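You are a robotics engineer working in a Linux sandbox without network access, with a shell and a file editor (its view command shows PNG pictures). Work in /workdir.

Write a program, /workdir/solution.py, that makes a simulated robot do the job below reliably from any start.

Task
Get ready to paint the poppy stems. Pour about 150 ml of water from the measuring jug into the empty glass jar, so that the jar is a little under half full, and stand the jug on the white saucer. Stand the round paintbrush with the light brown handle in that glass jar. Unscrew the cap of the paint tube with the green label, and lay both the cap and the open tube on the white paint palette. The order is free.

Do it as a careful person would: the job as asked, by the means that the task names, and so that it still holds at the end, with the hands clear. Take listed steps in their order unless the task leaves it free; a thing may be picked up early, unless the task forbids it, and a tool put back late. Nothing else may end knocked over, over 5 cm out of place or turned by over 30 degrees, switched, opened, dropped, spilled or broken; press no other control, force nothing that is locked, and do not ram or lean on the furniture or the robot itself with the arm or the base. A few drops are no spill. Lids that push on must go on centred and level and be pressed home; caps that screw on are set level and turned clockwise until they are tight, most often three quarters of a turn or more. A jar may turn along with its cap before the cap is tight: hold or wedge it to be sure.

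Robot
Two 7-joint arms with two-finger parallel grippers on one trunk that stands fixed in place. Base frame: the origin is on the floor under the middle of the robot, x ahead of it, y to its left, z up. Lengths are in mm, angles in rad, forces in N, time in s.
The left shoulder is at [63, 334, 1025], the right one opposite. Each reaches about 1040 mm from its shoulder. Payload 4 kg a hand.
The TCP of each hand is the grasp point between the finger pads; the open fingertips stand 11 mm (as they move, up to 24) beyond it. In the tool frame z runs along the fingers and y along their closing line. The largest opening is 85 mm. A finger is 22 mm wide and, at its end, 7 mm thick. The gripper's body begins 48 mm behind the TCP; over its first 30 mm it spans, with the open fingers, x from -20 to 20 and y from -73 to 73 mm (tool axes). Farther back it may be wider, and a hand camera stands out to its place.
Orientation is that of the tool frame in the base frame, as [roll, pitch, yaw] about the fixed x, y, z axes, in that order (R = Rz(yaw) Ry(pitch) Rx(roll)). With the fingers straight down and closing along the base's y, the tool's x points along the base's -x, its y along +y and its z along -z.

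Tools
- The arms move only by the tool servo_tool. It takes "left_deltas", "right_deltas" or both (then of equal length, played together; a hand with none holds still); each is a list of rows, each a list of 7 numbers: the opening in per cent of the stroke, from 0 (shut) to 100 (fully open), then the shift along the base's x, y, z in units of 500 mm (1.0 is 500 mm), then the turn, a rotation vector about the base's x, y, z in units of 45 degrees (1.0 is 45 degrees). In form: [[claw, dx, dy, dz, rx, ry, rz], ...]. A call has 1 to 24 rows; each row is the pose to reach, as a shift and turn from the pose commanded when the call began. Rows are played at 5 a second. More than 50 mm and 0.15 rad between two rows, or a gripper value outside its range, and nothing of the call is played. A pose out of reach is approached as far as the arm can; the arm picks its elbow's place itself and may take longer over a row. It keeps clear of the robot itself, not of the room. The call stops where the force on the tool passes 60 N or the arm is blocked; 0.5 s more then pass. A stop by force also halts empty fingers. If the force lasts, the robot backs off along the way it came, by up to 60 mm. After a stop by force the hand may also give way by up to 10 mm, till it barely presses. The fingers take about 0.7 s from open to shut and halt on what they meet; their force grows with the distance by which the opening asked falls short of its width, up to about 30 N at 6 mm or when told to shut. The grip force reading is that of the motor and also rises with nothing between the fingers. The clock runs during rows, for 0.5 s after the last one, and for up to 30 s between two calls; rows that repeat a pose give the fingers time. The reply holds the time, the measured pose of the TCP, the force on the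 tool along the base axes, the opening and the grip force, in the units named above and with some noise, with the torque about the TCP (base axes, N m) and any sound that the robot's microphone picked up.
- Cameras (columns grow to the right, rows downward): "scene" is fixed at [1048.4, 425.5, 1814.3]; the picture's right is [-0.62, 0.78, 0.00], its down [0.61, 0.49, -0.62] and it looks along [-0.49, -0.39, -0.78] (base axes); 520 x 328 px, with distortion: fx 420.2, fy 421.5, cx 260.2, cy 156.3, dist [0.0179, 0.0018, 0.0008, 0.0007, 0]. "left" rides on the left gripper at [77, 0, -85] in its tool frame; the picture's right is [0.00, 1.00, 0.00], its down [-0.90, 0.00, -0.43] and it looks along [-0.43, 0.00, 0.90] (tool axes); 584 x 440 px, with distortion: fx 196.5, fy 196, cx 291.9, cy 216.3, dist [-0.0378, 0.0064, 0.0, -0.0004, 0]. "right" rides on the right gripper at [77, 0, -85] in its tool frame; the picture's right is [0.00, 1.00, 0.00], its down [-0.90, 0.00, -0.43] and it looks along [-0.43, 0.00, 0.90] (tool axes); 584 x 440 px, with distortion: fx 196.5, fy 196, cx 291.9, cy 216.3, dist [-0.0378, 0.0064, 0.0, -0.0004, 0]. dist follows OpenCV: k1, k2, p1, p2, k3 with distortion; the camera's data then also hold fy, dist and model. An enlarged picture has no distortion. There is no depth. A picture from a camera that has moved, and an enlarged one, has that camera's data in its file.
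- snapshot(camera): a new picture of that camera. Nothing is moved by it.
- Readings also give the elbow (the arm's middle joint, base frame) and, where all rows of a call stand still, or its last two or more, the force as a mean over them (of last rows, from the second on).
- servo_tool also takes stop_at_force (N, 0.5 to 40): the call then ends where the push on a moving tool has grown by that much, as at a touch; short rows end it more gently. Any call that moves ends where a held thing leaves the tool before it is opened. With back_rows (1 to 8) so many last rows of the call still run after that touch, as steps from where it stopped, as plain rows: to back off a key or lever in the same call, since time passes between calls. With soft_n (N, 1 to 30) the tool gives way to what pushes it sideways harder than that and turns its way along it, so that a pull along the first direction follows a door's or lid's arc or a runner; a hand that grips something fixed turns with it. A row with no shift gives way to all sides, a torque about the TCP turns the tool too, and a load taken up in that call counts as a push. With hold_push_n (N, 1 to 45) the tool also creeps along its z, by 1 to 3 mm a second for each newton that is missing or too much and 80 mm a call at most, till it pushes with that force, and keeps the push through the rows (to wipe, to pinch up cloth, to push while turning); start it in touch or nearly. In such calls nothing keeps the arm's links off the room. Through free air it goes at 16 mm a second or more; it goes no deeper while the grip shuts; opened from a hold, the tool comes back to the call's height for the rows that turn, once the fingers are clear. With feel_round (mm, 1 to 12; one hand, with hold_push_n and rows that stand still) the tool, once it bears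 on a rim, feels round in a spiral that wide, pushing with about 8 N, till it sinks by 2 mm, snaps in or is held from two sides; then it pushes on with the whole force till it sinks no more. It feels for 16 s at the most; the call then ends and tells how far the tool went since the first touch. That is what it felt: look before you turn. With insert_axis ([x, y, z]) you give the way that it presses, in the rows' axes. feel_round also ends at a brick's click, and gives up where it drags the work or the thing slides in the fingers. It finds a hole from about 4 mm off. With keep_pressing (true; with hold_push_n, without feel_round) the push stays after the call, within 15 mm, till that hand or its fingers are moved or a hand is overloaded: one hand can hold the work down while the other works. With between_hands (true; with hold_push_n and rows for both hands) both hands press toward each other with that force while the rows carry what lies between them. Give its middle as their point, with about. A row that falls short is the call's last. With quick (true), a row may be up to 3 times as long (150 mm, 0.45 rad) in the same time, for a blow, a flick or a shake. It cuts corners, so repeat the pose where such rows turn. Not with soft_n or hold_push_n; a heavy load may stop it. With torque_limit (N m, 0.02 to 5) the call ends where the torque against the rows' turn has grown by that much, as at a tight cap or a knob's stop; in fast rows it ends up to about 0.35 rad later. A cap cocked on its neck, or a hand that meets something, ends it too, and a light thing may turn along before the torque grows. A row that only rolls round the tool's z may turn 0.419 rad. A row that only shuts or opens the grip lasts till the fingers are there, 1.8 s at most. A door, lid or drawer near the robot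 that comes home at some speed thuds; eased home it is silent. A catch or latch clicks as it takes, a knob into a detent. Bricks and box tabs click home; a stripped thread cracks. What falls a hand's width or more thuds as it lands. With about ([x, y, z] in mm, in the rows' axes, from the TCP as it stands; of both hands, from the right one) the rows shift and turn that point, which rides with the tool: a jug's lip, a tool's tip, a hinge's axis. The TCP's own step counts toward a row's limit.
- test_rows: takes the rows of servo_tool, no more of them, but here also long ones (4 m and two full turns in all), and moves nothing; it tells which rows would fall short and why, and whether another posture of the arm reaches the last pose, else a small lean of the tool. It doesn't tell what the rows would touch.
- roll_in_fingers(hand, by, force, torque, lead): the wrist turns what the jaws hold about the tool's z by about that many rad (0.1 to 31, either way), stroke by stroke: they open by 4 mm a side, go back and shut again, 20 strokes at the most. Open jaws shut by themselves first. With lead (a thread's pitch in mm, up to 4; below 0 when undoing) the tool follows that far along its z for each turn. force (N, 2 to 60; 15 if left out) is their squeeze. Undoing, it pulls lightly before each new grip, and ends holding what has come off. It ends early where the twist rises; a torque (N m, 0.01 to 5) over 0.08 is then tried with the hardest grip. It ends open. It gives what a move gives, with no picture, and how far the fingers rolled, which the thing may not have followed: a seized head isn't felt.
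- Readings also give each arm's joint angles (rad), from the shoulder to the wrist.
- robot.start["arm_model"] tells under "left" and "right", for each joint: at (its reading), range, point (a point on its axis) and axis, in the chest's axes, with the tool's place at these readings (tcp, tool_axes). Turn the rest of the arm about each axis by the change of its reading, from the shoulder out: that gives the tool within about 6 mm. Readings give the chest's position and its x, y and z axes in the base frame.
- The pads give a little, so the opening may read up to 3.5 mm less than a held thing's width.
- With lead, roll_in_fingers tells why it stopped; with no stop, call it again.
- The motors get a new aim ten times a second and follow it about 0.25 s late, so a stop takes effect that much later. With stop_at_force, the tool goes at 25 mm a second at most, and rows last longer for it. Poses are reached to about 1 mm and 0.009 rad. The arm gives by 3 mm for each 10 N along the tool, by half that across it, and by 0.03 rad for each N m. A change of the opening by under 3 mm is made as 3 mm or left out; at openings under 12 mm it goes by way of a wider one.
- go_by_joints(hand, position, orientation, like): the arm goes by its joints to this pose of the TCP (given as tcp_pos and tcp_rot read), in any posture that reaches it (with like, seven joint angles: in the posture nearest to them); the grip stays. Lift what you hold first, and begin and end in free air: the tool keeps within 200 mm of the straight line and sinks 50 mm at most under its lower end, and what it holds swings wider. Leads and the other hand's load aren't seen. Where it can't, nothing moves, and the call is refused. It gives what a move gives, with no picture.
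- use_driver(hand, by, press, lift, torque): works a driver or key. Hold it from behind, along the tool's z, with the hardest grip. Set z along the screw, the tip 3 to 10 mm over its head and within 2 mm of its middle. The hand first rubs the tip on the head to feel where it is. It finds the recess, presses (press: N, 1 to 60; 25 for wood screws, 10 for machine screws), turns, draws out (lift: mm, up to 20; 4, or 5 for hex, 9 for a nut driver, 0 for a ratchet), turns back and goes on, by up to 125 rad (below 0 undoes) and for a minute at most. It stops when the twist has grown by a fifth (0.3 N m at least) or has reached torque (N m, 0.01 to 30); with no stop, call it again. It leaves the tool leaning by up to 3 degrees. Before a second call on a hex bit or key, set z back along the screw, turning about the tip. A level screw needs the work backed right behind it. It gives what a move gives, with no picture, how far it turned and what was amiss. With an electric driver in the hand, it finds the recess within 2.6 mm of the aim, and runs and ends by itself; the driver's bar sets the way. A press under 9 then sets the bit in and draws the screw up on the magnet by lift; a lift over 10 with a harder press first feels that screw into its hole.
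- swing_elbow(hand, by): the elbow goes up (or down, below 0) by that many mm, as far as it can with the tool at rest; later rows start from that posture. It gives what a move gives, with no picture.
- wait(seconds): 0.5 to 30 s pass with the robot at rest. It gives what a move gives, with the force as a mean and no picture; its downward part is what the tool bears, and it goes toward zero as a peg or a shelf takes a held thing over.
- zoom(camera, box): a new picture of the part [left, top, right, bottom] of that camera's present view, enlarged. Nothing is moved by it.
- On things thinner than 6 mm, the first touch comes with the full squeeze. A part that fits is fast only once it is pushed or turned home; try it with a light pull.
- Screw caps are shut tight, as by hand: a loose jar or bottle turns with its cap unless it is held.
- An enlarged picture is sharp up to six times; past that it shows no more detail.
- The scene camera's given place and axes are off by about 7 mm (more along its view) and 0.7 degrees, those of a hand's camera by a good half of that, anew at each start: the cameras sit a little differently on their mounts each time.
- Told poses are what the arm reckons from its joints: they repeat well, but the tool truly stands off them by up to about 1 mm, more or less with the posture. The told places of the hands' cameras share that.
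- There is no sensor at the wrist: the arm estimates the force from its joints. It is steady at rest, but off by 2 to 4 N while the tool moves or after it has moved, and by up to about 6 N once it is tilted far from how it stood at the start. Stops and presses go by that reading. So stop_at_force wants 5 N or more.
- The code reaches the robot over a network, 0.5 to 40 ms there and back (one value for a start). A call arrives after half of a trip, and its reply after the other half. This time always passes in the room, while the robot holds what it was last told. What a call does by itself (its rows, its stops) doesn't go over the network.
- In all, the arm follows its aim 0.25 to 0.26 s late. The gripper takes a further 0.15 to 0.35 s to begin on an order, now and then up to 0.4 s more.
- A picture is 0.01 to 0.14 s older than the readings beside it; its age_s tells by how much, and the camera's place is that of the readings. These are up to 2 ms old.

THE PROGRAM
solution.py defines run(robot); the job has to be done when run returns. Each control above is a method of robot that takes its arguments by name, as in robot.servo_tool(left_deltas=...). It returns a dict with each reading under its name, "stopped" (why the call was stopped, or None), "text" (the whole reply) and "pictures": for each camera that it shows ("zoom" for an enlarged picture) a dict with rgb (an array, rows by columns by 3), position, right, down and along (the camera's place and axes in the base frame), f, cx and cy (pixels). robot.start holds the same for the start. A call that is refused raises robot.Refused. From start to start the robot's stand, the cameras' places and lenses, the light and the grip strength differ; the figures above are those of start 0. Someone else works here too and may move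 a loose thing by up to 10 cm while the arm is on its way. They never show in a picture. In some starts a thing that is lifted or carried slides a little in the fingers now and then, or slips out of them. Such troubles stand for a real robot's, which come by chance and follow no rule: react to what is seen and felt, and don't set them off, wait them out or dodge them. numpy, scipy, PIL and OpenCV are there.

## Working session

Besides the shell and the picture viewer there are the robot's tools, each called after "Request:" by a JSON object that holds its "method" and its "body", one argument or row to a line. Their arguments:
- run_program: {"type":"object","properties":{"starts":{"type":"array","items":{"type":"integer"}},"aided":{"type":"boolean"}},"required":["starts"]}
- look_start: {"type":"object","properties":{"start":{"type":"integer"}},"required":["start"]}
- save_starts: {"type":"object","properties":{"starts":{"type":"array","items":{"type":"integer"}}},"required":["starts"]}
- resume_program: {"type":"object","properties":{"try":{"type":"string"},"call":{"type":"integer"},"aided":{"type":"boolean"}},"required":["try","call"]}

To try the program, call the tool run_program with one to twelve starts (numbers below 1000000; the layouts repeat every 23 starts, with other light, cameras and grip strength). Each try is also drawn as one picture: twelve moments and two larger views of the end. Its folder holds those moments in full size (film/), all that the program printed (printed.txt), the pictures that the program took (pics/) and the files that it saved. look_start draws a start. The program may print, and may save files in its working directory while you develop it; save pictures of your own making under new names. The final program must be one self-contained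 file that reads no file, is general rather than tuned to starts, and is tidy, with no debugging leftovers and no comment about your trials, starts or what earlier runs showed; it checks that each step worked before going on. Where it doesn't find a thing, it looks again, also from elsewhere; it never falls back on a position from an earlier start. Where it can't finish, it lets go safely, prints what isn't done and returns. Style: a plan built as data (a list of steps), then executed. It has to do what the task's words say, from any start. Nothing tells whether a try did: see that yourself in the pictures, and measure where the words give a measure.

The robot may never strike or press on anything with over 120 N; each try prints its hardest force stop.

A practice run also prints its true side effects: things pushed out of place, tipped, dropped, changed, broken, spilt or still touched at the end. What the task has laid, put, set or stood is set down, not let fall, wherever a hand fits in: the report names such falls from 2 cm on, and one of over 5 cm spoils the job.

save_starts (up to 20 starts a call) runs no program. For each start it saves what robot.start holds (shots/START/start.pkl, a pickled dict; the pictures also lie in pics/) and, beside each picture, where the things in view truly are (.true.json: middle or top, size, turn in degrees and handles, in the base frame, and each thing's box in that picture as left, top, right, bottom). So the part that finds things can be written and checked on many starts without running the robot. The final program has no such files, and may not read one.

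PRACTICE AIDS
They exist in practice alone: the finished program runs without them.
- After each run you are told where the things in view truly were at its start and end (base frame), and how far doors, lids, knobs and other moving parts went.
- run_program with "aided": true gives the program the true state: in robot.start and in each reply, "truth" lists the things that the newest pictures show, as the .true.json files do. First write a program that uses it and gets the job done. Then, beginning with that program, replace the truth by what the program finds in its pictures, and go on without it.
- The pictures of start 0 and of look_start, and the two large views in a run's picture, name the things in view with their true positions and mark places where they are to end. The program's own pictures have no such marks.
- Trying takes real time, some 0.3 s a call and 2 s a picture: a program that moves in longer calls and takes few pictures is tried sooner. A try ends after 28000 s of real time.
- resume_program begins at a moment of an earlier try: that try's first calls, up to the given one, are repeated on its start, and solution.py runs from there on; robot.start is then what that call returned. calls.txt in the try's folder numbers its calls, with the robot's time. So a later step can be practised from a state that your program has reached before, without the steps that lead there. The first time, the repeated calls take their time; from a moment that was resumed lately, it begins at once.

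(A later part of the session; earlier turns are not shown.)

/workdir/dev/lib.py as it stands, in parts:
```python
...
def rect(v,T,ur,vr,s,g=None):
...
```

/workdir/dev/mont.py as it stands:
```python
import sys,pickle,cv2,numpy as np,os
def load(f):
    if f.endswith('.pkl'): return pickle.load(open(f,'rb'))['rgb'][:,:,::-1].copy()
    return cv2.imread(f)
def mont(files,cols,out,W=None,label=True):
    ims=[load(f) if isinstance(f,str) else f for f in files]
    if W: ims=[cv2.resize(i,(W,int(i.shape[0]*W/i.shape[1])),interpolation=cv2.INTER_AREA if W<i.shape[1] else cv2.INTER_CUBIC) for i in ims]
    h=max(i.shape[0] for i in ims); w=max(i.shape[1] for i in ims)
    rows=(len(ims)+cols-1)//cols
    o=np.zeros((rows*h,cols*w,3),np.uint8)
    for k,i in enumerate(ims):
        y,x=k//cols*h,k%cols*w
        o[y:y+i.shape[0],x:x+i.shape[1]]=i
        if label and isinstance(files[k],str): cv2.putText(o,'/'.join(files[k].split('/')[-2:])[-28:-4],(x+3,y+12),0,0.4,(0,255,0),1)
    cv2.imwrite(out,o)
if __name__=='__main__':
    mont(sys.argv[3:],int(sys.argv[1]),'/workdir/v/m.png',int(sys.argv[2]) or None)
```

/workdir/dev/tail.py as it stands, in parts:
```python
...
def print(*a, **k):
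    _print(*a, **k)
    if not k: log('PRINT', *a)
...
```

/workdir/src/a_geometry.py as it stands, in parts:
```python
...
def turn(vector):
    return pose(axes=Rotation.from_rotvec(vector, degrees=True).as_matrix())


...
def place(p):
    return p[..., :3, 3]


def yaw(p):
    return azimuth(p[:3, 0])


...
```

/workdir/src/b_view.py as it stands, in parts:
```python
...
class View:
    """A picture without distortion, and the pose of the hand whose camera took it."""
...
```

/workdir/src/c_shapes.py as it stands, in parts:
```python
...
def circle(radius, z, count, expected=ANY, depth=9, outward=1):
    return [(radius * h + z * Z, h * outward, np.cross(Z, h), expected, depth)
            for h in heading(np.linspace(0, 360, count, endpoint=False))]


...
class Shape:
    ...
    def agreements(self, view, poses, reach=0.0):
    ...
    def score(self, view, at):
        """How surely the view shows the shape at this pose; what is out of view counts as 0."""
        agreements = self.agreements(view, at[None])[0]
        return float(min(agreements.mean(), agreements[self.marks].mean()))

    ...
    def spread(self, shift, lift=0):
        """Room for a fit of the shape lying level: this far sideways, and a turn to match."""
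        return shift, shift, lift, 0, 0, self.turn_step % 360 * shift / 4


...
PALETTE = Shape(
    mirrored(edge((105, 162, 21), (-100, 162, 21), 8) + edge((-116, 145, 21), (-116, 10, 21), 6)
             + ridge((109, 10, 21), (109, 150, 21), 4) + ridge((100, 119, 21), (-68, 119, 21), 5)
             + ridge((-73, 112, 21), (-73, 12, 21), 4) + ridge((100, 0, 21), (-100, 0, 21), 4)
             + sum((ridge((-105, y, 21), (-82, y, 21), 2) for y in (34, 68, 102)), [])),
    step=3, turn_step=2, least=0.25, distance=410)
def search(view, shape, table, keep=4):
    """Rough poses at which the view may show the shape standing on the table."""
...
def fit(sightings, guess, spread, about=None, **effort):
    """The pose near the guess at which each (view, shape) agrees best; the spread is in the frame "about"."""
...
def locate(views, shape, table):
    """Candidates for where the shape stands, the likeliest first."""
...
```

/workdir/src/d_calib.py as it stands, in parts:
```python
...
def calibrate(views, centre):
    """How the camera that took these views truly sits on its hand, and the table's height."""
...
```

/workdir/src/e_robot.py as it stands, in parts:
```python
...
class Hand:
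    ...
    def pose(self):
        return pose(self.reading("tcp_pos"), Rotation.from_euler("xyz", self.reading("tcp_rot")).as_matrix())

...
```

View /workdir/runs/085_start670008/film.png

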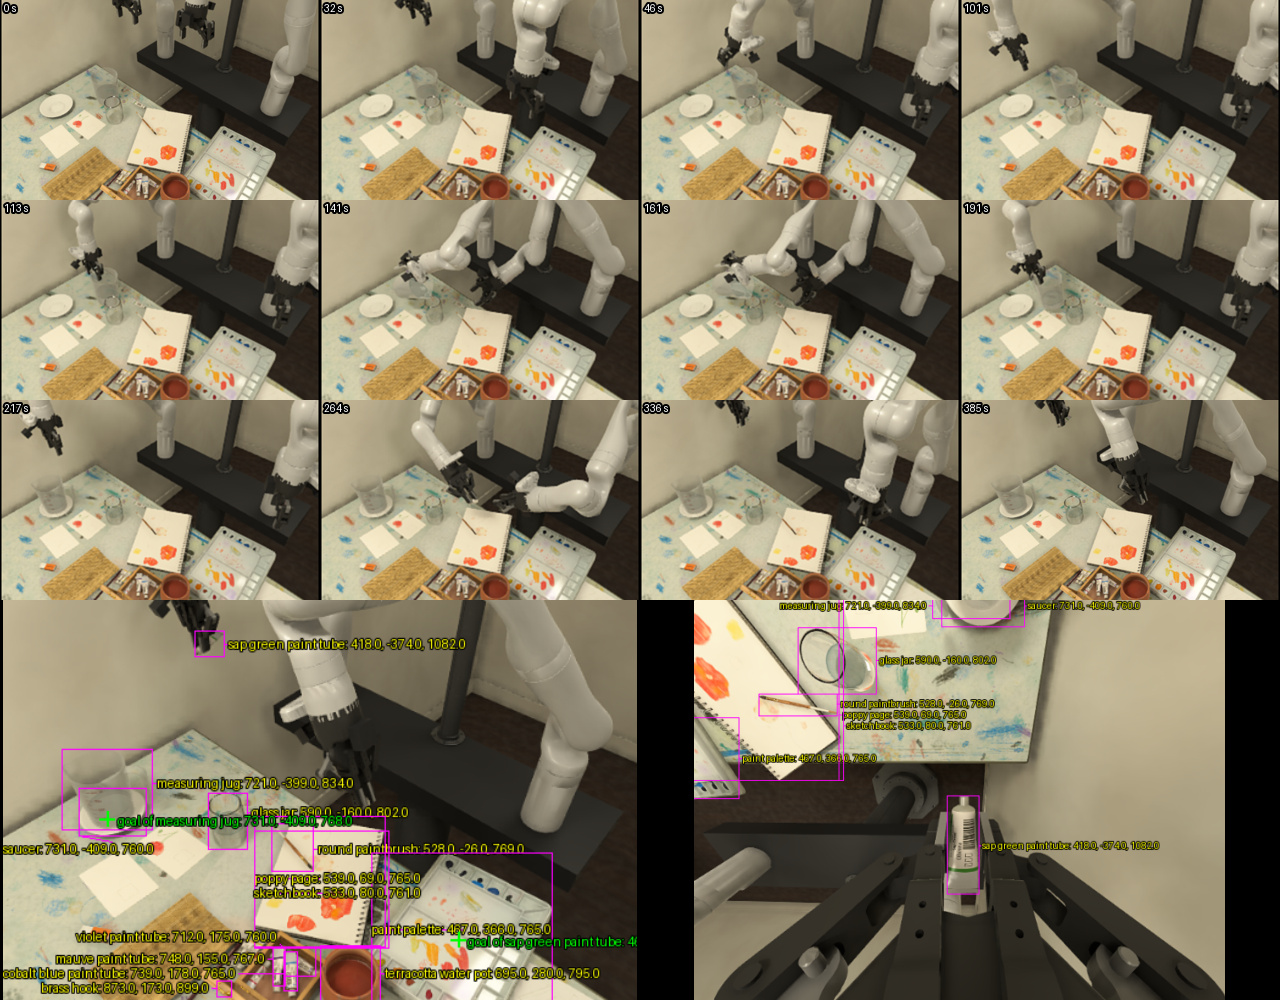

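View /workdir/runs/085_start620003/film.png

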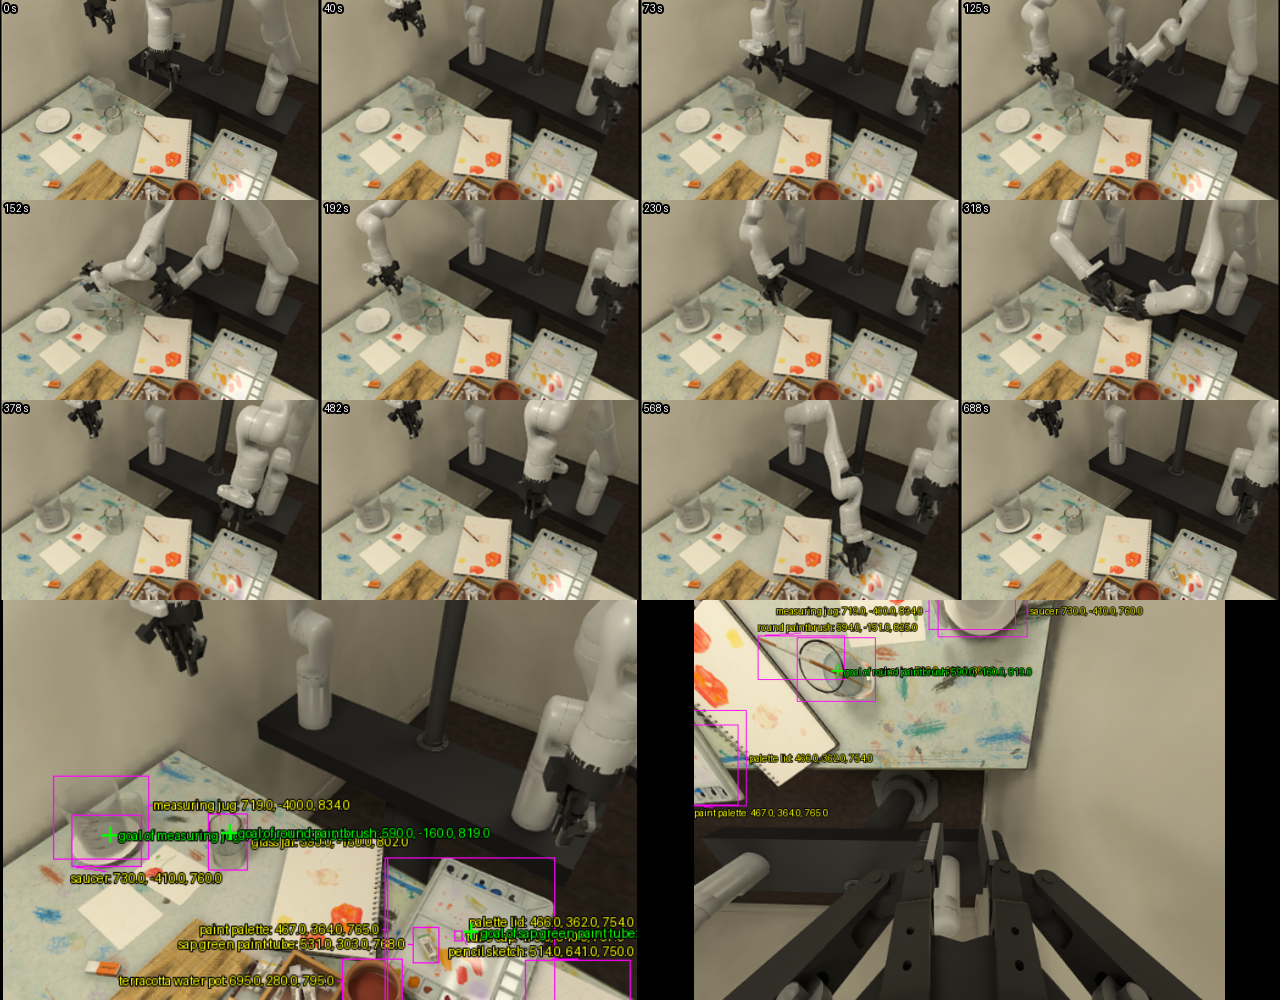

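```bash
cd /workdir && cat dev/lib.py; ls runs/085_start670008/pics | head -70; cat src/b_view.py src/d_calib.py
```

```text
import glob,pickle,sys,time,json
sys.path.insert(0,'/workdir/dev')
from mont import mont
for f in sorted(glob.glob('/workdir/src/*.py')): exec(compile(open(f).read(),f,'exec'))
np.set_printoptions(precision=2,suppress=True,linewidth=200)
def LV(f,err=np.zeros(6)):
    p=pickle.load(open(f,'rb')); t=p['tcp']; v=View(p,pose(*t) if isinstance(t,tuple) else t,np.array(err)); v.rgb=p['rgb']; v.truth={t['name']:t for t in (p.get('truth') or [])[::-1]}; v.pic=p; return v
def stretch(im,lo=.5,hi=99.5):
    a,b=np.percentile(im[im.sum(-1)>0],[lo,hi]); return np.clip((im-a)/(b-a)*255,0,255).astype(np.uint8)
def rect(v,T,ur,vr,s,g=None):
    us=np.arange(ur[0],ur[1],1/s); vs=np.arange(vr[1],vr[0],-1/s)
    P=place(T)+us[None,:,None]*T[:3,0]+vs[:,None,None]*T[:3,1]
    im=stretch(cv2.remap(v.rgb[:,:,::-1],v.project(P).astype(np.float32),None,cv2.INTER_CUBIC))
    if g:
        ov=im.copy()
        for u in range(int(np.ceil(ur[0]/g))*g,int(ur[1]),g):
            x=int(round((u-ur[0])*s)); cv2.line(ov,(x,0),(x,9999),(255,255,0),1)
            for i in(im,ov): cv2.putText(i,str(u),(x+2,10),0,0.35,(0,0,255),1)
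        for u in range(int(np.ceil(vr[0]/g))*g,int(vr[1]),g):
            y=int(round((vr[1]-u)*s)); cv2.line(ov,(0,y),(9999,y),(255,255,0),1)
            for i in(im,ov): cv2.putText(i,str(u),(2,y-2),0,0.35,(0,0,255),1)
        im=cv2.addWeighted(im,0.75,ov,0.25,0)
    return im
def draw(v,P,scale=1,col=(0,255,0),im=None):
    if im is None: im=cv2.resize(stretch(v.rgb[:,:,::-1]),None,fx=scale,fy=scale,interpolation=cv2.INTER_CUBIC)
    for u,w in v.project(np.reshape(P,(-1,3))):
        u,w=int(round((u+.5)*scale-.5)),int(round((w+.5)*scale-.5))
        if 0<=u<im.shape[1] and 0<=w<im.shape[0]: im[w:w+2,u:u+2]=col
    return im
def LD(f):
    p=pickle.load(open(f,'rb')); v=View(p,p['tcp'],p['err']); v.rgb=p['rgb']; v.pic=p; v.at=p['at']; v.table=p['table']; v.truth=p['known']; v.name=f.split('/')[-1][:-4]; return v
def G(run,pat): return sorted(glob.glob(f'/workdir/runs/{run}/{pat}.pkl'))
def sheet(files,cols=4,w=440,out='/workdir/v/m.png',f=None):
    ims=[]
    for x in files:
        v=LD(x); im=f(v) if f else stretch(v.rgb[:,:,::-1])
        im=cv2.resize(im,(w,int(w*.753)),interpolation=cv2.INTER_AREA); cv2.putText(im,x.split('/')[-2][4:]+' '+v.name,(3,12),0,.42,(0,0,255),1); ims.append(im)
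    while len(ims)%cols: ims.append(ims[0]*0)
    cv2.imwrite(out,np.vstack([np.hstack(ims[i:i+cols]) for i in range(0,len(ims),cols)]))
000_left.json
000_left.png
000_right.json
000_right.png
000_scene.json
000_scene.png
005_zoom.json
005_zoom.png
007_zoom.json
007_zoom.png
010_zoom.json
010_zoom.png
012_zoom.json
012_zoom.png
016_zoom.json
016_zoom.png
019_zoom.json
019_zoom.png
021_zoom.json
021_zoom.png
024_zoom.json
024_zoom.png
027_zoom.json
027_zoom.png
030_zoom.json
030_zoom.png
032_zoom.json
032_zoom.png
034_zoom.json
034_zoom.png
038_zoom.json
038_zoom.png
044_zoom.json
044_zoom.png
048_zoom.json
048_zoom.png
051_zoom.json
051_zoom.png
052_zoom.json
052_zoom.png
056_zoom.json
056_zoom.png
057_zoom.json
057_zoom.png
058_zoom.json
058_zoom.png
064_zoom.json
064_zoom.png
065_zoom.json
065_zoom.png
066_zoom.json
066_zoom.png
072_zoom.json
072_zoom.png
073_zoom.json
073_zoom.png
074_zoom.json
074_zoom.png
080_zoom.json
080_zoom.png
081_zoom.json
081_zoom.png
082_zoom.json
082_zoom.png
088_zoom.json
088_zoom.png
089_zoom.json
089_zoom.png
096_zoom.json
096_zoom.png


# ---------------------------------------------------------------- pictures

# The channels of View.image (lighter, redder, yellower) are logarithms of the colours,
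# so their differences don't depend on light or colour cast.
CHANNELS = np.array([[1 / 3, 1 / 3, 1 / 3], [1, -1, 0], [0.5, 0.5, -1]], np.float32)


class View:
    """A picture without distortion, and the pose of the hand whose camera took it."""

    def __init__(self, picture, tool, mount_error):
        colours = np.log(picture["rgb"].astype(np.float32) + 12) @ CHANNELS.T
        self.image = cv2.GaussianBlur(colours, (0, 0), 1.0)
        self.focal, self.centre = picture["f"], np.array([picture["cx"], picture["cy"]])
        axes = np.column_stack([picture[k] for k in ("right", "down", "along")])
        self.tool, self.mount = tool, inverse(tool) @ pose(picture["position"], axes)
        self.correct(mount_error)

    def correct(self, mount_error):
        self.camera = self.tool @ self.mount @ nudge(mount_error)

    def project(self, points):
        local = (points - place(self.camera)) @ self.camera[:3, :3]
        return self.centre + self.focal * local[..., :2] / np.maximum(local[..., 2:], 1)

    def rays(self, pixels):
        local = np.c_[(pixels - self.centre) / self.focal, np.ones(len(pixels))]
        return local @ self.camera[:3, :3].T / np.linalg.norm(local, axis=1, keepdims=True)

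    def sample(self, points):
        """The colours at a 2-D array of points; NaN where a point is out of the picture."""
        pixels = self.project(points).clip(-9, 9999).astype(np.float32)
        return cv2.remap(self.image, pixels, None, cv2.INTER_LINEAR, borderValue=(np.nan,) * 3)


def grid(centre, half, step):
    """A level square of points; x grows along its rows and y down its columns."""
    steps = np.arange(-half, half, step)
    return centre + steps[None, :, None] * X + steps[:, None, None] * Y


# ---------------------------------------------------------------- camera calibration

def match_texture(views, centre, step=0.9, patch=13, reach=26):
    """The pixels (marks x views x 2, NaN where unseen) of marks on and near the table top."""
    points = grid(centre, 270, step)
    edge = patch + reach
    maps, valid = [], []
    for view in views:
        grey = view.sample(points)[..., 0]
        seen = np.isfinite(grey)
        grey = np.where(seen, grey, np.nanmedian(grey))
        maps.append(cv2.GaussianBlur(grey, (0, 0), 0.8) - cv2.GaussianBlur(grey, (0, 0), 6))
        valid.append(cv2.erode(seen.astype(np.uint8), np.ones((31, 31))))
    shared = np.pad((np.sum(valid, 0) >= 3)[edge:-edge, edge:-edge], edge)
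    marks = []
    for first, own in enumerate(maps):
        corners = cv2.goodFeaturesToTrack(own.clip(-0.15, 0.15), 120, 0.01, 16,
                                          mask=valid[first] * shared, blockSize=11)
        for x, y in [] if corners is None else corners[:, 0].astype(int):
            template = own[y - patch:y + patch + 1, x - patch:x + patch + 1]
            mark = np.full((len(views), 2), np.nan)
            for k, other in enumerate(maps):
                window = other[y - edge:y + edge + 1, x - edge:x + edge + 1]
                shift = peak(cv2.matchTemplate(window, template, cv2.TM_CCOEFF_NORMED))
                if shift is not None and valid[k][y + int(shift[1]), x + int(shift[0])]:
                    mark[k] = views[k].project(points[y, x] + np.r_[shift * step, 0])
            if np.isfinite(mark[:, 0]).sum() >= 3:
                marks.append(mark)
    return np.array(marks).reshape(-1, len(views), 2)


def peak(match):
    """How far a clear, sharp peak lies from the middle of a correlation map, or None."""
    j, i = np.unravel_index(match.argmax(), match.shape)
    if match[j, i] < 0.8 or min(i, j) == 0 or max(i, j) == len(match) - 1:
        return None
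    c = match[j - 1:j + 2, i - 1:i + 2]
    slope = np.array([c[1, 2] - c[1, 0], c[2, 1] - c[0, 1]]) / 2
    twist = (c[0, 0] + c[2, 2] - c[0, 2] - c[2, 0]) / 4
    bend = np.array([[c[1, 0] + c[1, 2] - 2 * c[1, 1], twist],
                     [twist, c[0, 1] + c[2, 1] - 2 * c[1, 1]]])
    if np.linalg.eigvalsh(bend)[1] > -0.01:
        return None
    return np.array([i, j]) - len(match) // 2 - np.linalg.solve(bend, slope)


def triangulate(views, marks):
    """Where the marks are, and by how much their rays miss them."""
    seen = np.isfinite(marks[..., 0])
    rays = np.stack([v.rays(np.nan_to_num(marks[:, k])) for k, v in enumerate(views)], 1)
    origins = np.array([place(v.camera) for v in views])
    across = (np.eye(3) - rays[..., None] * rays[..., None, :]) * seen[..., None, None]
    points = np.linalg.solve(across.sum(1), np.einsum("nkij,kj->ni", across, origins)[..., None])[..., 0]
    misses = np.einsum("nkij,nkj->nki", across, points[:, None] - origins)
    return points, misses.reshape(len(marks), -1)


def calibrate(views, centre):
    """How the camera that took these views truly sits on its hand, and the table's height."""
    marks = match_texture(views, centre)
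    if len(marks) < 30:
        raise Failed("too little of the table is in view")

    def misses(error):
        for view in views:
            view.correct(error)
        return triangulate(views, marks)[1]

    error = np.zeros(6)
    for scale in (4, 2, 1, 0.5, 0.4, 0.4):
        weights = 1 / np.hypot(1, np.linalg.norm(misses(error), axis=1, keepdims=True) / scale) ** 2
        error = least_squares(lambda e: np.r_[(misses(e) * weights).ravel(), e * np.repeat([0.02, 0.1], 3)],
                              error, max_nfev=3).x
    good = np.linalg.norm(misses(error), axis=1) < 1.2
    if good.sum() < 20:
        raise Failed("the views of the table don't agree")
    heights = np.sort(triangulate(views, marks)[0][good, 2])
    crowd = (abs(heights[:, None] - heights) < 1.5).sum(1)
    lowest = heights[crowd >= crowd.max() / 3][0]
    return error, float(np.median(heights[abs(heights - lowest - 1) < 2.5]))
```

```bash
cd /workdir && cat src/a_geometry.py src/c_shapes.py
```

```text
"""Get ready to paint: fill the jar, stand the jug and the brush, open the green tube.

Lengths are in mm, angles in degrees (joint angles in rad), volumes in ml.
A pose is a 4 x 4 matrix; unless said otherwise it is given in the base frame.
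"""
from contextlib import suppress
from dataclasses import dataclass

import cv2
import numpy as np
from scipy.optimize import brentq, least_squares
from scipy.spatial.transform import Rotation


class Failed(Exception):
    """A step did not work; the text says what was seen or felt."""


# ---------------------------------------------------------------- geometry

X, Y, Z = np.eye(3)


def unit(v):
    return np.asarray(v, float) / np.linalg.norm(v)


def heading(angle):
    a = np.radians(angle)
    return np.stack([np.cos(a), np.sin(a), 0 * a], -1)


def azimuth(v):
    return np.degrees(np.arctan2(v[1], v[0]))


def pose(position=(0, 0, 0), axes=np.eye(3)):
    position, axes = np.asarray(position, float), np.asarray(axes, float)
    out = np.zeros(np.broadcast_shapes(position.shape[:-1], axes.shape[:-2]) + (4, 4))
    out[..., :3, :3], out[..., :3, 3], out[..., 3, 3] = axes, position, 1
    return out


def turn(vector):
    return pose(axes=Rotation.from_rotvec(vector, degrees=True).as_matrix())


def nudge(change):
    """The pose for a shift (three numbers) and a turn (three more)."""
    return pose(change[..., :3]) @ turn(change[..., 3:6])


def frame(position, z, x):
    """The pose with this z axis whose x axis points as nearly as it can along x."""
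    z = unit(z)
    x = unit(x - z * np.dot(x, z))
    return pose(position, np.column_stack([x, np.cross(z, x), z]))


def place(p):
    return p[..., :3, 3]


def yaw(p):
    return azimuth(p[:3, 0])


def levelled(p, height):
    """The pose brought to this height, with its z axis upright."""
    return pose(np.r_[place(p)[:2], height]) @ turn(yaw(p) * Z)


def carry(p, points):
    return np.asarray(points, float) @ np.swapaxes(p[..., :3, :3], -1, -2) + (
        place(p)[..., None, :] if p.ndim > 2 else place(p))


def difference(a, b):
    """The shift and the rotation vector, in base axes, that lead from pose a to pose b."""
    spin = Rotation.from_matrix(b[:3, :3] @ a[:3, :3].T).as_rotvec(degrees=True)
    return place(b) - place(a), spin


def apart(a, b):
    """The horizontal distance between two points."""
    return float(np.hypot(*(np.asarray(a) - b)[:2]))


def hand_down(position, camera_side, lean=0, toward=0):
    """A tool pose with the fingers down, or leaning so that they point toward an azimuth."""
    down = frame((0, 0, 0), -Z, heading(camera_side))
    return pose(position) @ turn(lean * heading(toward - 90)) @ down


inverse = np.linalg.inv


# ---------------------------------------------------------------- what the things look like

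# The colour step (lighter, redder, yellower) from the outside of an edge to its inside.
ANY = (0, 0, 0)
DARK = (-1.0, 0, 0)
WHITE = (0.15, 0, 0)
GREY = (0, 0.05, -0.08)
WATER = (-0.15, -0.08, -0.06)
GREEN = (-0.6, -0.42, 0.42)
BROWN = (-0.33, 0.25, 0.35)


def agreement(across, along, expected):
    """How well the colour steps across and along edges agree with the expected ones: -1 to 1."""
    weights = np.array([1, 2, 2], np.float32)
    across, along, expected = (np.asarray(c, np.float32) * weights for c in (across, along, expected))
    dot = lambda a, b: np.einsum("...k,...k", a, b)
    size, clutter, wanted = (np.sqrt(dot(c, c)) for c in (across, along, expected))
    right = dot(across, expected) / np.maximum(wanted, 1e-6)
    wrong = np.sqrt(abs(size ** 2 - right ** 2))
    coloured = (right - 0.5 * wrong) / (size + 0.25 * wanted + 1e-6)
    plain = (size - clutter) / (size + clutter + 0.04)
    return np.nan_to_num(np.where(wanted > 0, coloured, plain))


def edge(start, end, count, expected=ANY, depth=9):
    """Samples of an edge that has its inside on the left, seen from above, and is so deep."""
    along = unit(np.subtract(end, start))
    return [(p, unit(np.cross(along, Z)), along, expected, depth) for p in np.linspace(start, end, count)]


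def ridge(start, end, count):
    """Samples of a thin bright line."""
    return edge(start, end, count, WHITE, 0) + edge(end, start, count, WHITE, 0)


def circle(radius, z, count, expected=ANY, depth=9, outward=1):
    return [(radius * h + z * Z, h * outward, np.cross(Z, h), expected, depth)
            for h in heading(np.linspace(0, 360, count, endpoint=False))]


def arc(radius, z, middle, half, count, expected=ANY):
    return [(radius * h + z * Z, h, np.cross(Z, h), expected, 9)
            for h in heading(middle + np.linspace(-half, half, count))]


def moved(samples, by):
    axes = by[:3, :3]
    return [(carry(by, point), axes @ outward, axes @ along, *rest) for point, outward, along, *rest in samples]


def mirrored(samples):
    return samples + moved(samples, np.diag([1, -1, 1, 1]))


class Shape:
    """A thing's edges, in a frame that has z up from its support and x along its length."""

    def __init__(self, samples, marks=(), step=2, turn_step=360, least=0.4, lift=0, distance=310):
        self.points, self.outward, self.along, self.expected, self.depth = map(np.array, zip(*samples, *marks))
        self.marks = slice(-len(marks), None)   # the edges that tell it from things like it
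        self.step, self.turn_step = step, turn_step
        self.least = least                      # the score from which it counts as seen
        self.lift = lift                        # how high above the table it may lie
        self.distance = distance                # from how high above the table it is seen best

    def agreements(self, view, poses, reach=0.0):
        distance = np.linalg.norm(carry(poses[0], self.points[0]) - place(view.camera))
        reach = max(reach, 1.8 * distance / view.focal)
        inside = self.points - self.outward * np.minimum(self.depth, reach)[:, None]
        outside = self.points + self.outward * reach
        sideways = self.along * reach
        a, b, c, d = (view.sample(carry(poses, points))
                      for points in (inside, outside, self.points + sideways, self.points - sideways))
        return agreement(a - b, c - d, self.expected)

    def score(self, view, at):
        """How surely the view shows the shape at this pose; what is out of view counts as 0."""
        agreements = self.agreements(view, at[None])[0]
        return float(min(agreements.mean(), agreements[self.marks].mean()))

    def best(self, view, poses, reach):
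        return poses[self.agreements(view, poses, reach).mean(1).argmax()]

    def spread(self, shift, lift=0):
        """Room for a fit of the shape lying level: this far sideways, and a turn to match."""
        return shift, shift, lift, 0, 0, self.turn_step % 360 * shift / 4


JAR_HEIGHT, JAR_RADIUS = 105, 38
JUG_HEIGHT, JUG_RADIUS, JUG_SPOUT = 145, 59.7, 71
SAUCER_RADIUS, SAUCER_FLOOR, PALETTE_FLOOR = 74.5, 9, 10
TUBE_AXIS, TUBE_CAP = 8, 37.5
BRUSH_AXIS, BRUSH_HALF = 3.5, 82


def jug_inside(height):
    return 47.6 + 0.0615 * height


def jug_rim(angles, expected=ANY):
    radius = lambda a: JUG_RADIUS + np.interp(min(a, 360 - a), [0, 6, 12, 20, 30, 42], [11.3, 10.5, 8.3, 5, 2, 0])
    at = lambda a: radius(a) * heading(a) + JUG_HEIGHT * Z
    return [edge(at(a), at(a + 0.5), 1, expected)[0] for a in angles]


def jug_handle(expected=ANY):
    return mirrored(edge((-63, 10.4, 140), (-90, 10.4, 138), 10, expected)
                    + edge((-94.5, 7, 134), (-94.5, 2, 134), 3, expected))


JUG_RIM = mirrored(jug_rim(np.r_[4:41:4.5, 52:161:12]))


def jug_shape(level):
    return Shape(JUG_RIM + jug_handle() + circle(jug_inside(level), level, 24, WATER),
                 step=2.5, turn_step=10, least=0.25, distance=380)


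def jug_from_handle(level):
    """The jug as the hand over its handle sees it: only the far side of the water shows."""
    return Shape(JUG_RIM + arc(jug_inside(level), level, 42, 82, 34, WATER), least=0.35)


def jug_from(camera):
    """As much of the jug's outline as the camera at this point, on the hand that holds it, sees."""
    radius = lambda z: jug_inside(z) + 2
    middle, half = azimuth(camera), np.degrees(np.arccos(radius(camera[2]) / apart(camera, Z)))
    walls = [(radius(z) * h + z * Z, h, unit(0.0615 * h + Z), ANY, 9)
             for h in heading([middle - half, middle + half]) for z in np.linspace(10, 125, 4)]
    handle = edge((-65, 8.3, 138), (-80, 8.3, 138), 8) + edge((-80, -11, 133), (-65, -11, 133), 8)
    return Shape(arc(radius(0), 1, middle, half, 16) + walls + handle + jug_rim(np.r_[16:43:3, 96:109:6, 162:260:4]))


def saucer_from(camera):
    """The part of the saucer that the jug over it doesn't hide from this point."""
    return Shape(arc(SAUCER_RADIUS, 20, azimuth(camera), 70, 30, WHITE))


def jar_from(camera):
    """The two sides of the jar's rim, which are dark lines when seen at a slant from this point."""
    sides = sum((arc(33.5, JAR_HEIGHT - 1.5, azimuth(camera) + side, 47, 14) for side in (-78, 78)), [])
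    return Shape([(point, half * unit(np.cross(along, point - camera)), along, DARK, 0)
                  for point, _, along, *_ in sides for half in (-4.5, 4.5)], least=0.6)


def brush_from(side):
    """The round brush as it is seen from this side."""
    outline = (edge((36, 3.3, 0), (-27, 3.1, 0), 10, BROWN, 3) + edge((-32, 2.9, 0), (-64, 2.1, 0), 4, ANY, 2)
               + edge((78.4, 0.9, 0), (69.4, 3.1, 0), 4, DARK, 1.5) + edge((64.6, 1.5, 2.5), (64.6, 0.4, 2.5), 2, DARK))
    marks = (edge((-69, 2, 0), (-80, 1.6, 0), 3, BROWN, 1.7) + edge((-28.3, 1, 2.8), (-28.3, 0.3, 2.8), 2, BROWN)
             + edge((-66.1, 0.2, 2), (-66.1, 0.6, 2), 2, BROWN))
    roll = pose(BRUSH_AXIS * Z) @ turn((azimuth(side[1:]) - 90) * X)
    return Shape(moved(mirrored(outline), roll), moved(mirrored(marks), roll), turn_step=3, lift=18)


JUG_TOP = Shape(sum((jug_rim(np.r_[2:360:4], colour) + jug_handle(colour) for colour in (ANY, GREY)), []))
JAR = Shape(circle(35, JAR_HEIGHT, 24, DARK, 1.5) + circle(32, JAR_HEIGHT, 24, DARK, 1.5, -1), distance=360)
SAUCER = Shape(circle(SAUCER_RADIUS, 20, 60, WHITE) + circle(30.5, 9, 16), step=2.5)
TUBE_BODY = edge((27, 8.6, 8), (-36, 12.2, 5), 8) + edge((-38, 9, 5), (-38, 3, 5), 2)
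TUBE_BAND = mirrored(edge((-16, 1, 10), (-16, 9, 8), 4, GREEN, 1.5) + edge((-19, 9, 8), (-19, 1, 10), 4, GREEN, 1.5))
TUBE = Shape(mirrored(TUBE_BODY + edge((41, 6.2, 9), (34, 6.2, 9), 3) + edge((43, 1.5, 10), (43, 4, 10), 2)),
             TUBE_BAND, turn_step=10, lift=18)
OPEN_TUBE = Shape(mirrored(TUBE_BODY + edge((37.5, 3.4, 9), (33, 3.4, 9), 2, depth=3)),
                  TUBE_BAND, turn_step=10, lift=18)
BRUSH = brush_from(Z)
TUBE_END = Shape(moved(circle(6.1, 43, 32), frame(9 * Z, X, Y)))
CAP = Shape(circle(6.1, 10, 32), step=1, least=0.55, lift=12, distance=250)
PALETTE = Shape(
    mirrored(edge((105, 162, 21), (-100, 162, 21), 8) + edge((-116, 145, 21), (-116, 10, 21), 6)
             + ridge((109, 10, 21), (109, 150, 21), 4) + ridge((100, 119, 21), (-68, 119, 21), 5)
             + ridge((-73, 112, 21), (-73, 12, 21), 4) + ridge((100, 0, 21), (-100, 0, 21), 4)
             + sum((ridge((-105, y, 21), (-82, y, 21), 2) for y in (34, 68, 102)), [])),
    step=3, turn_step=2, least=0.25, distance=410)


def search(view, shape, table, keep=4):
    """Rough poses at which the view may show the shape standing on the table."""
    ray = view.rays(np.array(view.image.shape[1::-1])[None] / 2)[0]
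    height = view.camera[2, 3] - table
    centre = place(view.camera) + ray * height / max(-ray[2], 0.5)
    margin = int(np.linalg.norm(shape.points[:, :2], axis=1).max() / shape.step) + 2
    half = min(420, 0.65 * height * view.image.shape[1] / view.focal)
    points = grid(np.r_[centre[:2], table + shape.lift / 2], half + margin * shape.step, shape.step)
    layers, responses = {}, {}

    def response(z, expected, depth, direction):
        key = z, expected, depth, direction
        if z not in layers:
            layers[z] = view.sample(points + z * Z)
        if key not in responses:
            shifts = heading(direction + np.array([0, 180, 90, 270])) * [[0.8 if depth else 0], [1], [1], [1]]
            a, b, c, d = (cv2.warpAffine(layers[z], np.c_[np.eye(2), shift[:2]], points.shape[:2])
                          for shift in shifts)
            responses[key] = agreement(a - b, c - d, expected)
        return responses[key]

    size = len(points) - 2 * margin
    best, best_angle = np.full((size, size), -np.inf, np.float32), np.zeros((size, size))
    for angle in range(0, 360, shape.turn_step):
        total = np.zeros_like(best)
        for point, outward, expected, depth in zip(carry(turn(angle * Z), shape.points),
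                                                   shape.outward, shape.expected, shape.depth):
            x, y = margin + np.round(point[:2] / shape.step).astype(int)
            direction = round((azimuth(outward) + angle) / 30) % 12 * 30
            total += response(round(point[2] / 7) * 7, tuple(expected), depth > 0, direction)[y:y + size, x:x + size]
        best_angle[total > best] = angle
        best = np.maximum(best, total)
    found = []
    for _ in range(keep):
        y, x = np.unravel_index(best.argmax(), best.shape)
        found.append(pose(points[y + margin, x + margin]) @ turn(best_angle[y, x] * Z))
        cv2.circle(best, (int(x), int(y)), int(20 / shape.step), -1e9, -1)
    return found


def maximise(objective, spread, rounds=16, tries=300):
    """Cross-entropy search about zero; the objective is told how coarsely to look, in mm."""
    random = np.random.default_rng(0)
    mean, cover = np.zeros(len(spread)), np.diag(np.square(spread, dtype=float))
    for k in range(rounds):
        changes = random.multivariate_normal(mean, cover, tries, method="eigh")
        elite = changes[np.argsort(-objective(changes, 3 * 0.75 ** k))[:tries // 10]]
        mean, cover = elite.mean(0), 0.4 * cover + 0.6 * np.cov(elite.T)
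    return mean


def fit(sightings, guess, spread, about=None, **effort):
    """The pose near the guess at which each (view, shape) agrees best; the spread is in the frame "about"."""
    about = guess if about is None else about
    changed = lambda changes: about @ nudge(changes) @ (inverse(about) @ guess)

    def objective(changes, reach):
        poses = changed(changes)
        return sum(shape.agreements(view, poses, reach).mean(1) for view, shape in sightings)
    return changed(maximise(objective, spread, **effort))


def seen(shape, view, guess, share=1.0):
    """The pose near the guess at which the view shows the shape, or None."""
    found = fit([(view, shape)], guess, shape.spread(4, shape.lift / 4))
    return found if shape.score(view, found) >= shape.least * share else None


def locate(views, shape, table):
    """Candidates for where the shape stands, the likeliest first."""
    scored = []
    for view in views:
        for guess in search(view, shape, table):
            guess = fit([(view, shape)], guess, shape.spread(3), rounds=7, tries=100)
            if shape.score(view, guess) > shape.least / 2:
                guess = fit([(other, shape) for other in views], guess, shape.spread(3, shape.lift / 3), tries=120)
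                scores = sorted(shape.score(other, guess) for other in views)
                scored.append((np.mean(scores[-3:]), guess))
    return sorted(scored, key=lambda pair: -pair[0])


def newcomer(before, after, middle):
    """Where a small thing has turned up between two sets of views from the same places, or None."""
    points = np.vstack([grid(middle + z * Z, 350, 2) for z in (6, 14, 22)])
    then, now = (np.array([view.sample(points) for view in views]) for views in (before, after))
    change = np.median(np.nan_to_num(np.linalg.norm(now - then, axis=3) * np.exp(now[..., 0])), 0)
    spots = cv2.GaussianBlur(change, (0, 0), 2) - cv2.GaussianBlur(change, (0, 0), 5)
    return points[np.unravel_index(spots.argmax(), spots.shape)] if spots.max() > 10 else None


# ---------------------------------------------------------------- water

JAR_INSIDE, JAR_FLOOR = 35, 3


def jar_volume(level):
    return max(0.0, np.pi * JAR_INSIDE ** 2 * (level - JAR_FLOOR) / 1000)


def jug_volume(level):
    heights = np.linspace(2.5, level, 50)
    return float(np.mean(np.pi * jug_inside(heights) ** 2) * (level - 2.5) / 1000)


def retained(tilt):
    """How much water the jug holds at this tilt."""
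    heights = np.linspace(2.5, JUG_HEIGHT, 200)
    radii = jug_inside(heights)
    shore = np.clip((63 - (JUG_HEIGHT - heights) / np.tan(np.radians(tilt))) / radii, -1, 1)
    areas = radii ** 2 * (np.arccos(shore) - shore * np.sqrt(1 - shore ** 2))
    return float(areas.mean() * (JUG_HEIGHT - 2.5) / 1000)


def tilt_to_retain(volume):
    return brentq(lambda tilt: retained(tilt) - np.clip(volume, 10, 1000), 10, 89)


def level_in_jug(volume):
    return brentq(lambda level: jug_volume(level) - max(volume, 0), 0, JUG_HEIGHT)


def jug_level(view, jug):
    """The water's level in the jug, seen from above; the jug widens toward its rim."""
    disc = Shape(circle(50, 0, 72, WATER))
    tried = jug @ pose([(x, y, z) for z in np.arange(-5, 120, 1.5) for x in (-2, 0, 2) for y in (-2, 0, 2)])
    found = fit([(view, disc)], disc.best(view, tried, 0.8), disc.spread(0.5, 1.5))
    if disc.score(view, found) < disc.least:
        raise Failed("no water is seen in the jug")
    camera, seeming = view.camera[2, 3] - jug[2, 3], found[2, 3] - jug[2, 3]
    return brentq(lambda h: jug_inside(h) / (camera - h) - 50 / (camera - seeming), -50, 160)


def jar_level(view, jar):
    """The water's level in the jar, seen at a slant, or None.

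    It is measured from the rim in the same view, and at the near shore, which alone is not bent by the glass.
    """
    camera = carry(inverse(jar), place(view.camera))
    rim, shore = jar_from(camera), Shape(arc(JAR_INSIDE, 0, azimuth(camera), 48, 33, WATER))
    for spread in (rim.spread(4), rim.spread(3, 3)):
        jar = fit([(view, rim)], jar, spread, rounds=20)
    levels = np.arange(JAR_FLOOR, 90, 0.5)
    scores = shore.agreements(view, jar @ pose(levels[:, None] * Z), 1.2).mean(1)
    scores = np.convolve(scores, np.ones(5) / 5, "same")
    return levels[scores.argmax()] if scores.max() > 0.2 else None
```

```bash
cd /workdir && cat runs/085_start670008/pics/005_zoom.json | head -c 700; echo; head -40 runs/085_start670008/calls.txt | cut -c1-100; cat >> dev/lib.py <<'EOF'
def LP(run,n,err=np.zeros(6)):
    from PIL import Image
    f=f'/workdir/runs/{run}/pics/{n:03d}_zoom' if isinstance(n,int) else n[:-4]
    p=json.load(open(f+'.json')); p['rgb']=np.array(Image.open(f+'.png').convert('RGB'))
    cam=pose(p['position'],np.column_stack([p[k] for k in ('right','down','along')]))
    v=View(p,cam,np.array(err)); v.rgb=p['rgb']; v.pic=p; v.name=f.split('/')[-1]; return v
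def zooms(run): return [int(f.split('/')[-1][:3]) for f in sorted(glob.glob(f'/workdir/runs/{run}/pics/*_zoom.png'))]
EOF
cat > /tmp/a.py <<'EOF'
exec(open('/workdir/dev/lib.py').read())
run='085_start670008'
z=zooms(run); print(z)
views=[LP(run,n) for n in z[:4]]
err,table=calibrate(views,np.array([555,334-67,750.])); print(err,table)
for sc,g in locate(views,PALETTE,table): print(round(sc,3),place(g),yaw(g))
T=pose((467,366,750))@turn(-84*Z)
for a in (0,90,180,270):
  TT=T@turn(a*Z); print(a,[round(PALETTE.score(v,fit([(o,PALETTE) for o in views],TT,PALETTE.spread(3))),2) for v in views])
for v in views: print([(place(g)[:2].round(),round(yaw(g))) for g in search(v,PALETTE,table)])
cv2.imwrite('/workdir/v/m.png',np.vstack([np.hstack([v.rgb[:,:,::-1] for v in views[i:i+2]]) for i in (0,2)]))
EOF
python3 /tmp/a.py
```

```text
{"position": [621.2, 335.8, 1175.6], "right": [0.0037, -1.0, 0.0049], "down": [-0.9021, -0.0013, 0.4316], "along": [-0.4316, -0.006, -0.902], "f": 309.6, "cx": 292.1, "cy": 374.4, "age_s": 0.04}
1 7.5 s go_by_joints
2 15.2 s go_by_joints
3 15.3 s zoom
4 19.8 s go_by_joints
5 19.8 s zoom
6 32.3 s go_by_joints
7 32.4 s zoom
8 35.1 s go_by_joints
9 35.1 s zoom
10 38.7 s go_by_joints
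11 41.2 s go_by_joints
12 41.2 s zoom
13 45.7 s go_by_joints
14 45.8 s zoom
15 50.4 s go_by_joints
16 50.4 s zoom
17 65.5 s go_by_joints
18 65.5 s zoom
19 71.6 s go_by_joints
20 71.7 s zoom
21 101.1 s go_by_joints
22 101.2 s zoom
23 103.1 s go_by_joints
24 103.2 s zoom
25 104.8 s go_by_joints
26 104.9 s zoom
27 106.8 s servo_tool
28 108.4 s go_by_joints
29 108.4 s zoom
30 110.2 s servo_tool
31 112.5 s servo_tool
32 114.5 s servo_tool
33 116.2 s servo_tool
34 116.3 s zoom
35 123.6 s go_by_joints
36 125.3 s servo_tool
37 125.3 s zoom
38 127.5 s servo_tool
39 128.5 s servo_tool
40 128.5 s zoom
[5, 7, 10, 12, 16, 19, 21, 24, 27, 30, 32, 34, 38, 44, 48, 51, 52, 56, 57, 58, 64, 65, 66, 72, 73, 74, 80, 81, 82, 88, 89, 96, 101, 109, 111, 116, 134, 135, 146, 148, 153, 155, 161, 163, 168, 170, 175, 178, 183, 185]
[-0.37  3.44  2.31 -0.09 -0.12 -0.15] 750.999564142327
0 [0.12, 0.05, 0.15, 0.08]
90 [-0.08, -0.12, -0.04, 0.01]
180 [0.07, 0.08, 0.11, 0.09]
270 [-0.05, -0.02, -0.04, 0.01]
[(array([556.,  86.]), -60), (array([241., 296.]), -174), (array([529., 656.]), 6), (array([535.,  23.]), 32)]
[(array([454., 630.]), -86), (array([514.,  78.]), 118), (array([529., 591.]), 4), (array([469., 345.]), 96)]
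[(array([241., 262.]), -174), (array([544.,  97.]), 118), (array([250., 304.]), -178), (array([238., 337.]), -178)]
[(array([536.,  93.]), 122), (array([467., 351.]), -84), (array([218., 210.]), 156), (array([536.,  18.]), 32)]
```

View /workdir/v/m.png

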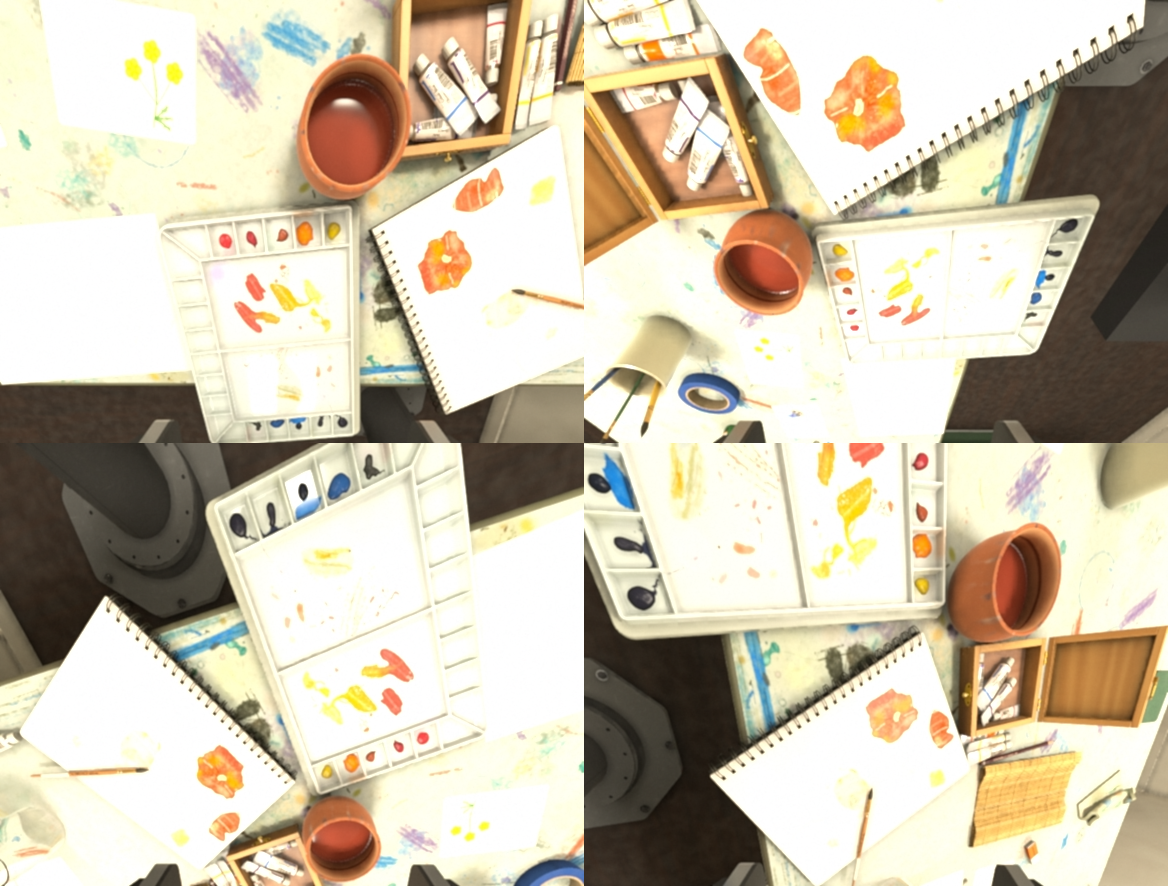

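```bash
cd /workdir && cat > /tmp/b.py <<'EOF'
exec(open('/workdir/dev/lib.py').read())
from PIL import Image
seen_={}
for d in sorted(glob.glob('/workdir/runs/*_start*')):
    run=d.split('/')[-1]; s=int(run.split('start')[1]); n=int(run[:3])
    if n<40: continue
    z=zooms(run)
    if len(z)<9: continue
    r=[]
    for k in (0,4):
        im=np.array(Image.open(f'{d}/pics/{z[k]:03d}_zoom.png').convert('RGB'))
        r+= [np.percentile(im.mean(2),75),(im.min(2)>=250).mean()]
    for side in('left','right'):
        im=np.array(Image.open(f'{d}/pics/000_{side}.png').convert('RGB')); r+=[np.percentile(im.mean(2),90),(im.min(2)>=250).mean()]
    seen_[s]=(run,r)
A=sorted(seen_.values(),key=lambda x:-x[1][1]-x[1][0]/1e4)
print(len(A))
for a in A[:10]+A[-3:]: print(a[0],np.round(a[1],2))
print()
A=sorted(seen_.values(),key=lambda x:-x[1][3]-x[1][2]/1e4)
for a in A[:10]+A[-3:]: print(a[0],np.round(a[1],2))
EOF
python3 /tmp/b.py; ls shots | wc -l; nproc
```

```text
40
2Traceback (most recent call last):
  File "/tmp/b.py", line 14, in <module>
    im=np.array(Image.open(f'{d}/pics/000_{side}.png').convert('RGB')); r+=[np.percentile(im.mean(2),90),(im.min(2)>=250).mean()]
                ~~~~~~~~~~^^^^^^^^^^^^^^^^^^^^^^^^^^^^
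    fp = builtins.open(filename, "rb")
FileNotFoundError: [Errno 2] No such file or directory: '/workdir/runs/050_start6006/pics/000_left.png'
```

```bash
cd /workdir && sed -i 's/if len(z)<9: continue/if len(z)<9 or not glob.glob(d+"\/pics\/000_left.png"): continue/' /tmp/b.py && python3 /tmp/b.py
```

```text
92
085_start670008 [254.     0.3  186.67   0.   254.     0.12 204.67   0.  ]
085_start680009 [244.     0.01 188.     0.   247.     0.01 188.33   0.  ]
084_start5 [241.67   0.01 206.67   0.   220.33   0.   227.     0.  ]
046_start2002 [232.67   0.   195.67   0.   234.33   0.   197.     0.  ]
085_start700011 [211.33   0.01 189.     0.   195.     0.   204.     0.  ]
044_start55 [203.67   0.01 194.     0.   190.67   0.   193.67   0.  ]
046_start4004 [212.67   0.01 178.33   0.   178.67   0.   179.67   0.  ]
054_start66 [222.     0.   162.33   0.   236.33   0.   165.67   0.  ]
046_start12012 [203.33   0.01 186.33   0.   201.67   0.   202.67   0.  ]
043_start49 [206.     0.01 187.     0.   199.     0.   205.33   0.  ]
063_start477778 [145.33   0.   149.     0.   167.67   0.   150.67   0.  ]
063_start500000 [143.67   0.   139.33   0.   176.     0.   149.67   0.  ]
044_start62 [133.33   0.   158.     0.   156.33   0.   152.67   0.  ]

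084_start2 [202.33   0.   230.33   0.   223.     0.   234.33   0.02]
085_start640005 [212.67   0.   223.33   0.   220.     0.   233.67   0.01]
046_start8008 [215.67   0.   221.     0.   207.67   0.   239.33   0.01]
084_start1 [205.     0.   221.     0.   199.67   0.   218.     0.  ]
055_start213579 [159.33   0.   218.     0.   184.     0.   201.     0.  ]
084_start5 [241.67   0.01 206.67   0.   220.33   0.   227.     0.  ]
054_start68 [188.67   0.   205.     0.   206.     0.   213.     0.  ]
054_start70 [205.33   0.   205.     0.   207.33   0.   229.33   0.  ]
046_start10010 [206.67   0.   203.33   0.   209.67   0.   229.33   0.  ]
054_start69 [197.33   0.   197.67   0.   209.     0.   223.     0.01]
063_start500000 [143.67   0.   139.33   0.   176.     0.   149.67   0.  ]
044_start56 [152.     0.   132.33   0.   162.     0.   146.67   0.  ]
044_start60 [191.     0.   121.67   0.   180.     0.   141.67   0.  ]
```

```bash
cd /workdir && cat > /tmp/a.py <<'EOF'
exec(open('/workdir/dev/lib.py').read())
ims=[]
for run in ('085_start670008','085_start660007'):
    z=zooms(run)
    views=[LP(run,n) for n in z[:4]]
    err,table=calibrate(views,np.array([555,334-67,750.])); print(err,table)
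    T=fit([(o,PALETTE) for o in views],pose((467,358,750))@turn(-84*Z),PALETTE.spread(4)); print(place(T),yaw(T),[round(PALETTE.score(v,T),2) for v in views])
    T=pose((467,364,750))@turn(-84*Z) if 0 else T
    row=[]
    for v in (views[0],views[2]):
        im=rect(v,T@pose(21*Z),(-130,130),(-175,175),1.9)
        ag=PALETTE.agreements(v,T[None])[0]
        for p,o,a in zip(PALETTE.points,PALETTE.outward,ag):
            q=p+2.5*o; cv2.circle(im,(int((q[0]+130)*1.9),int((175-q[1])*1.9)),2,(0,200,0) if a>.25 else (0,0,255) if a<-.1 else (255,0,0),-1)
        row.append(im)
    ims.append(np.hstack(row))
cv2.imwrite('/workdir/v/m.png',np.hstack(ims))
EOF
python3 /tmp/a.py
```

```text
[-0.37  3.44  2.31 -0.09 -0.12 -0.15] 750.999564142327
[467.07 362.11 750.  ] -84.12475581850394 [0.12, 0.05, 0.15, 0.08]
[-2.67  1.26  6.6   0.31  0.44 -0.13] 749.7643759061144
[467.48 360.2  750.  ] -83.98429302046206 [0.27, 0.36, 0.42, 0.16]
```

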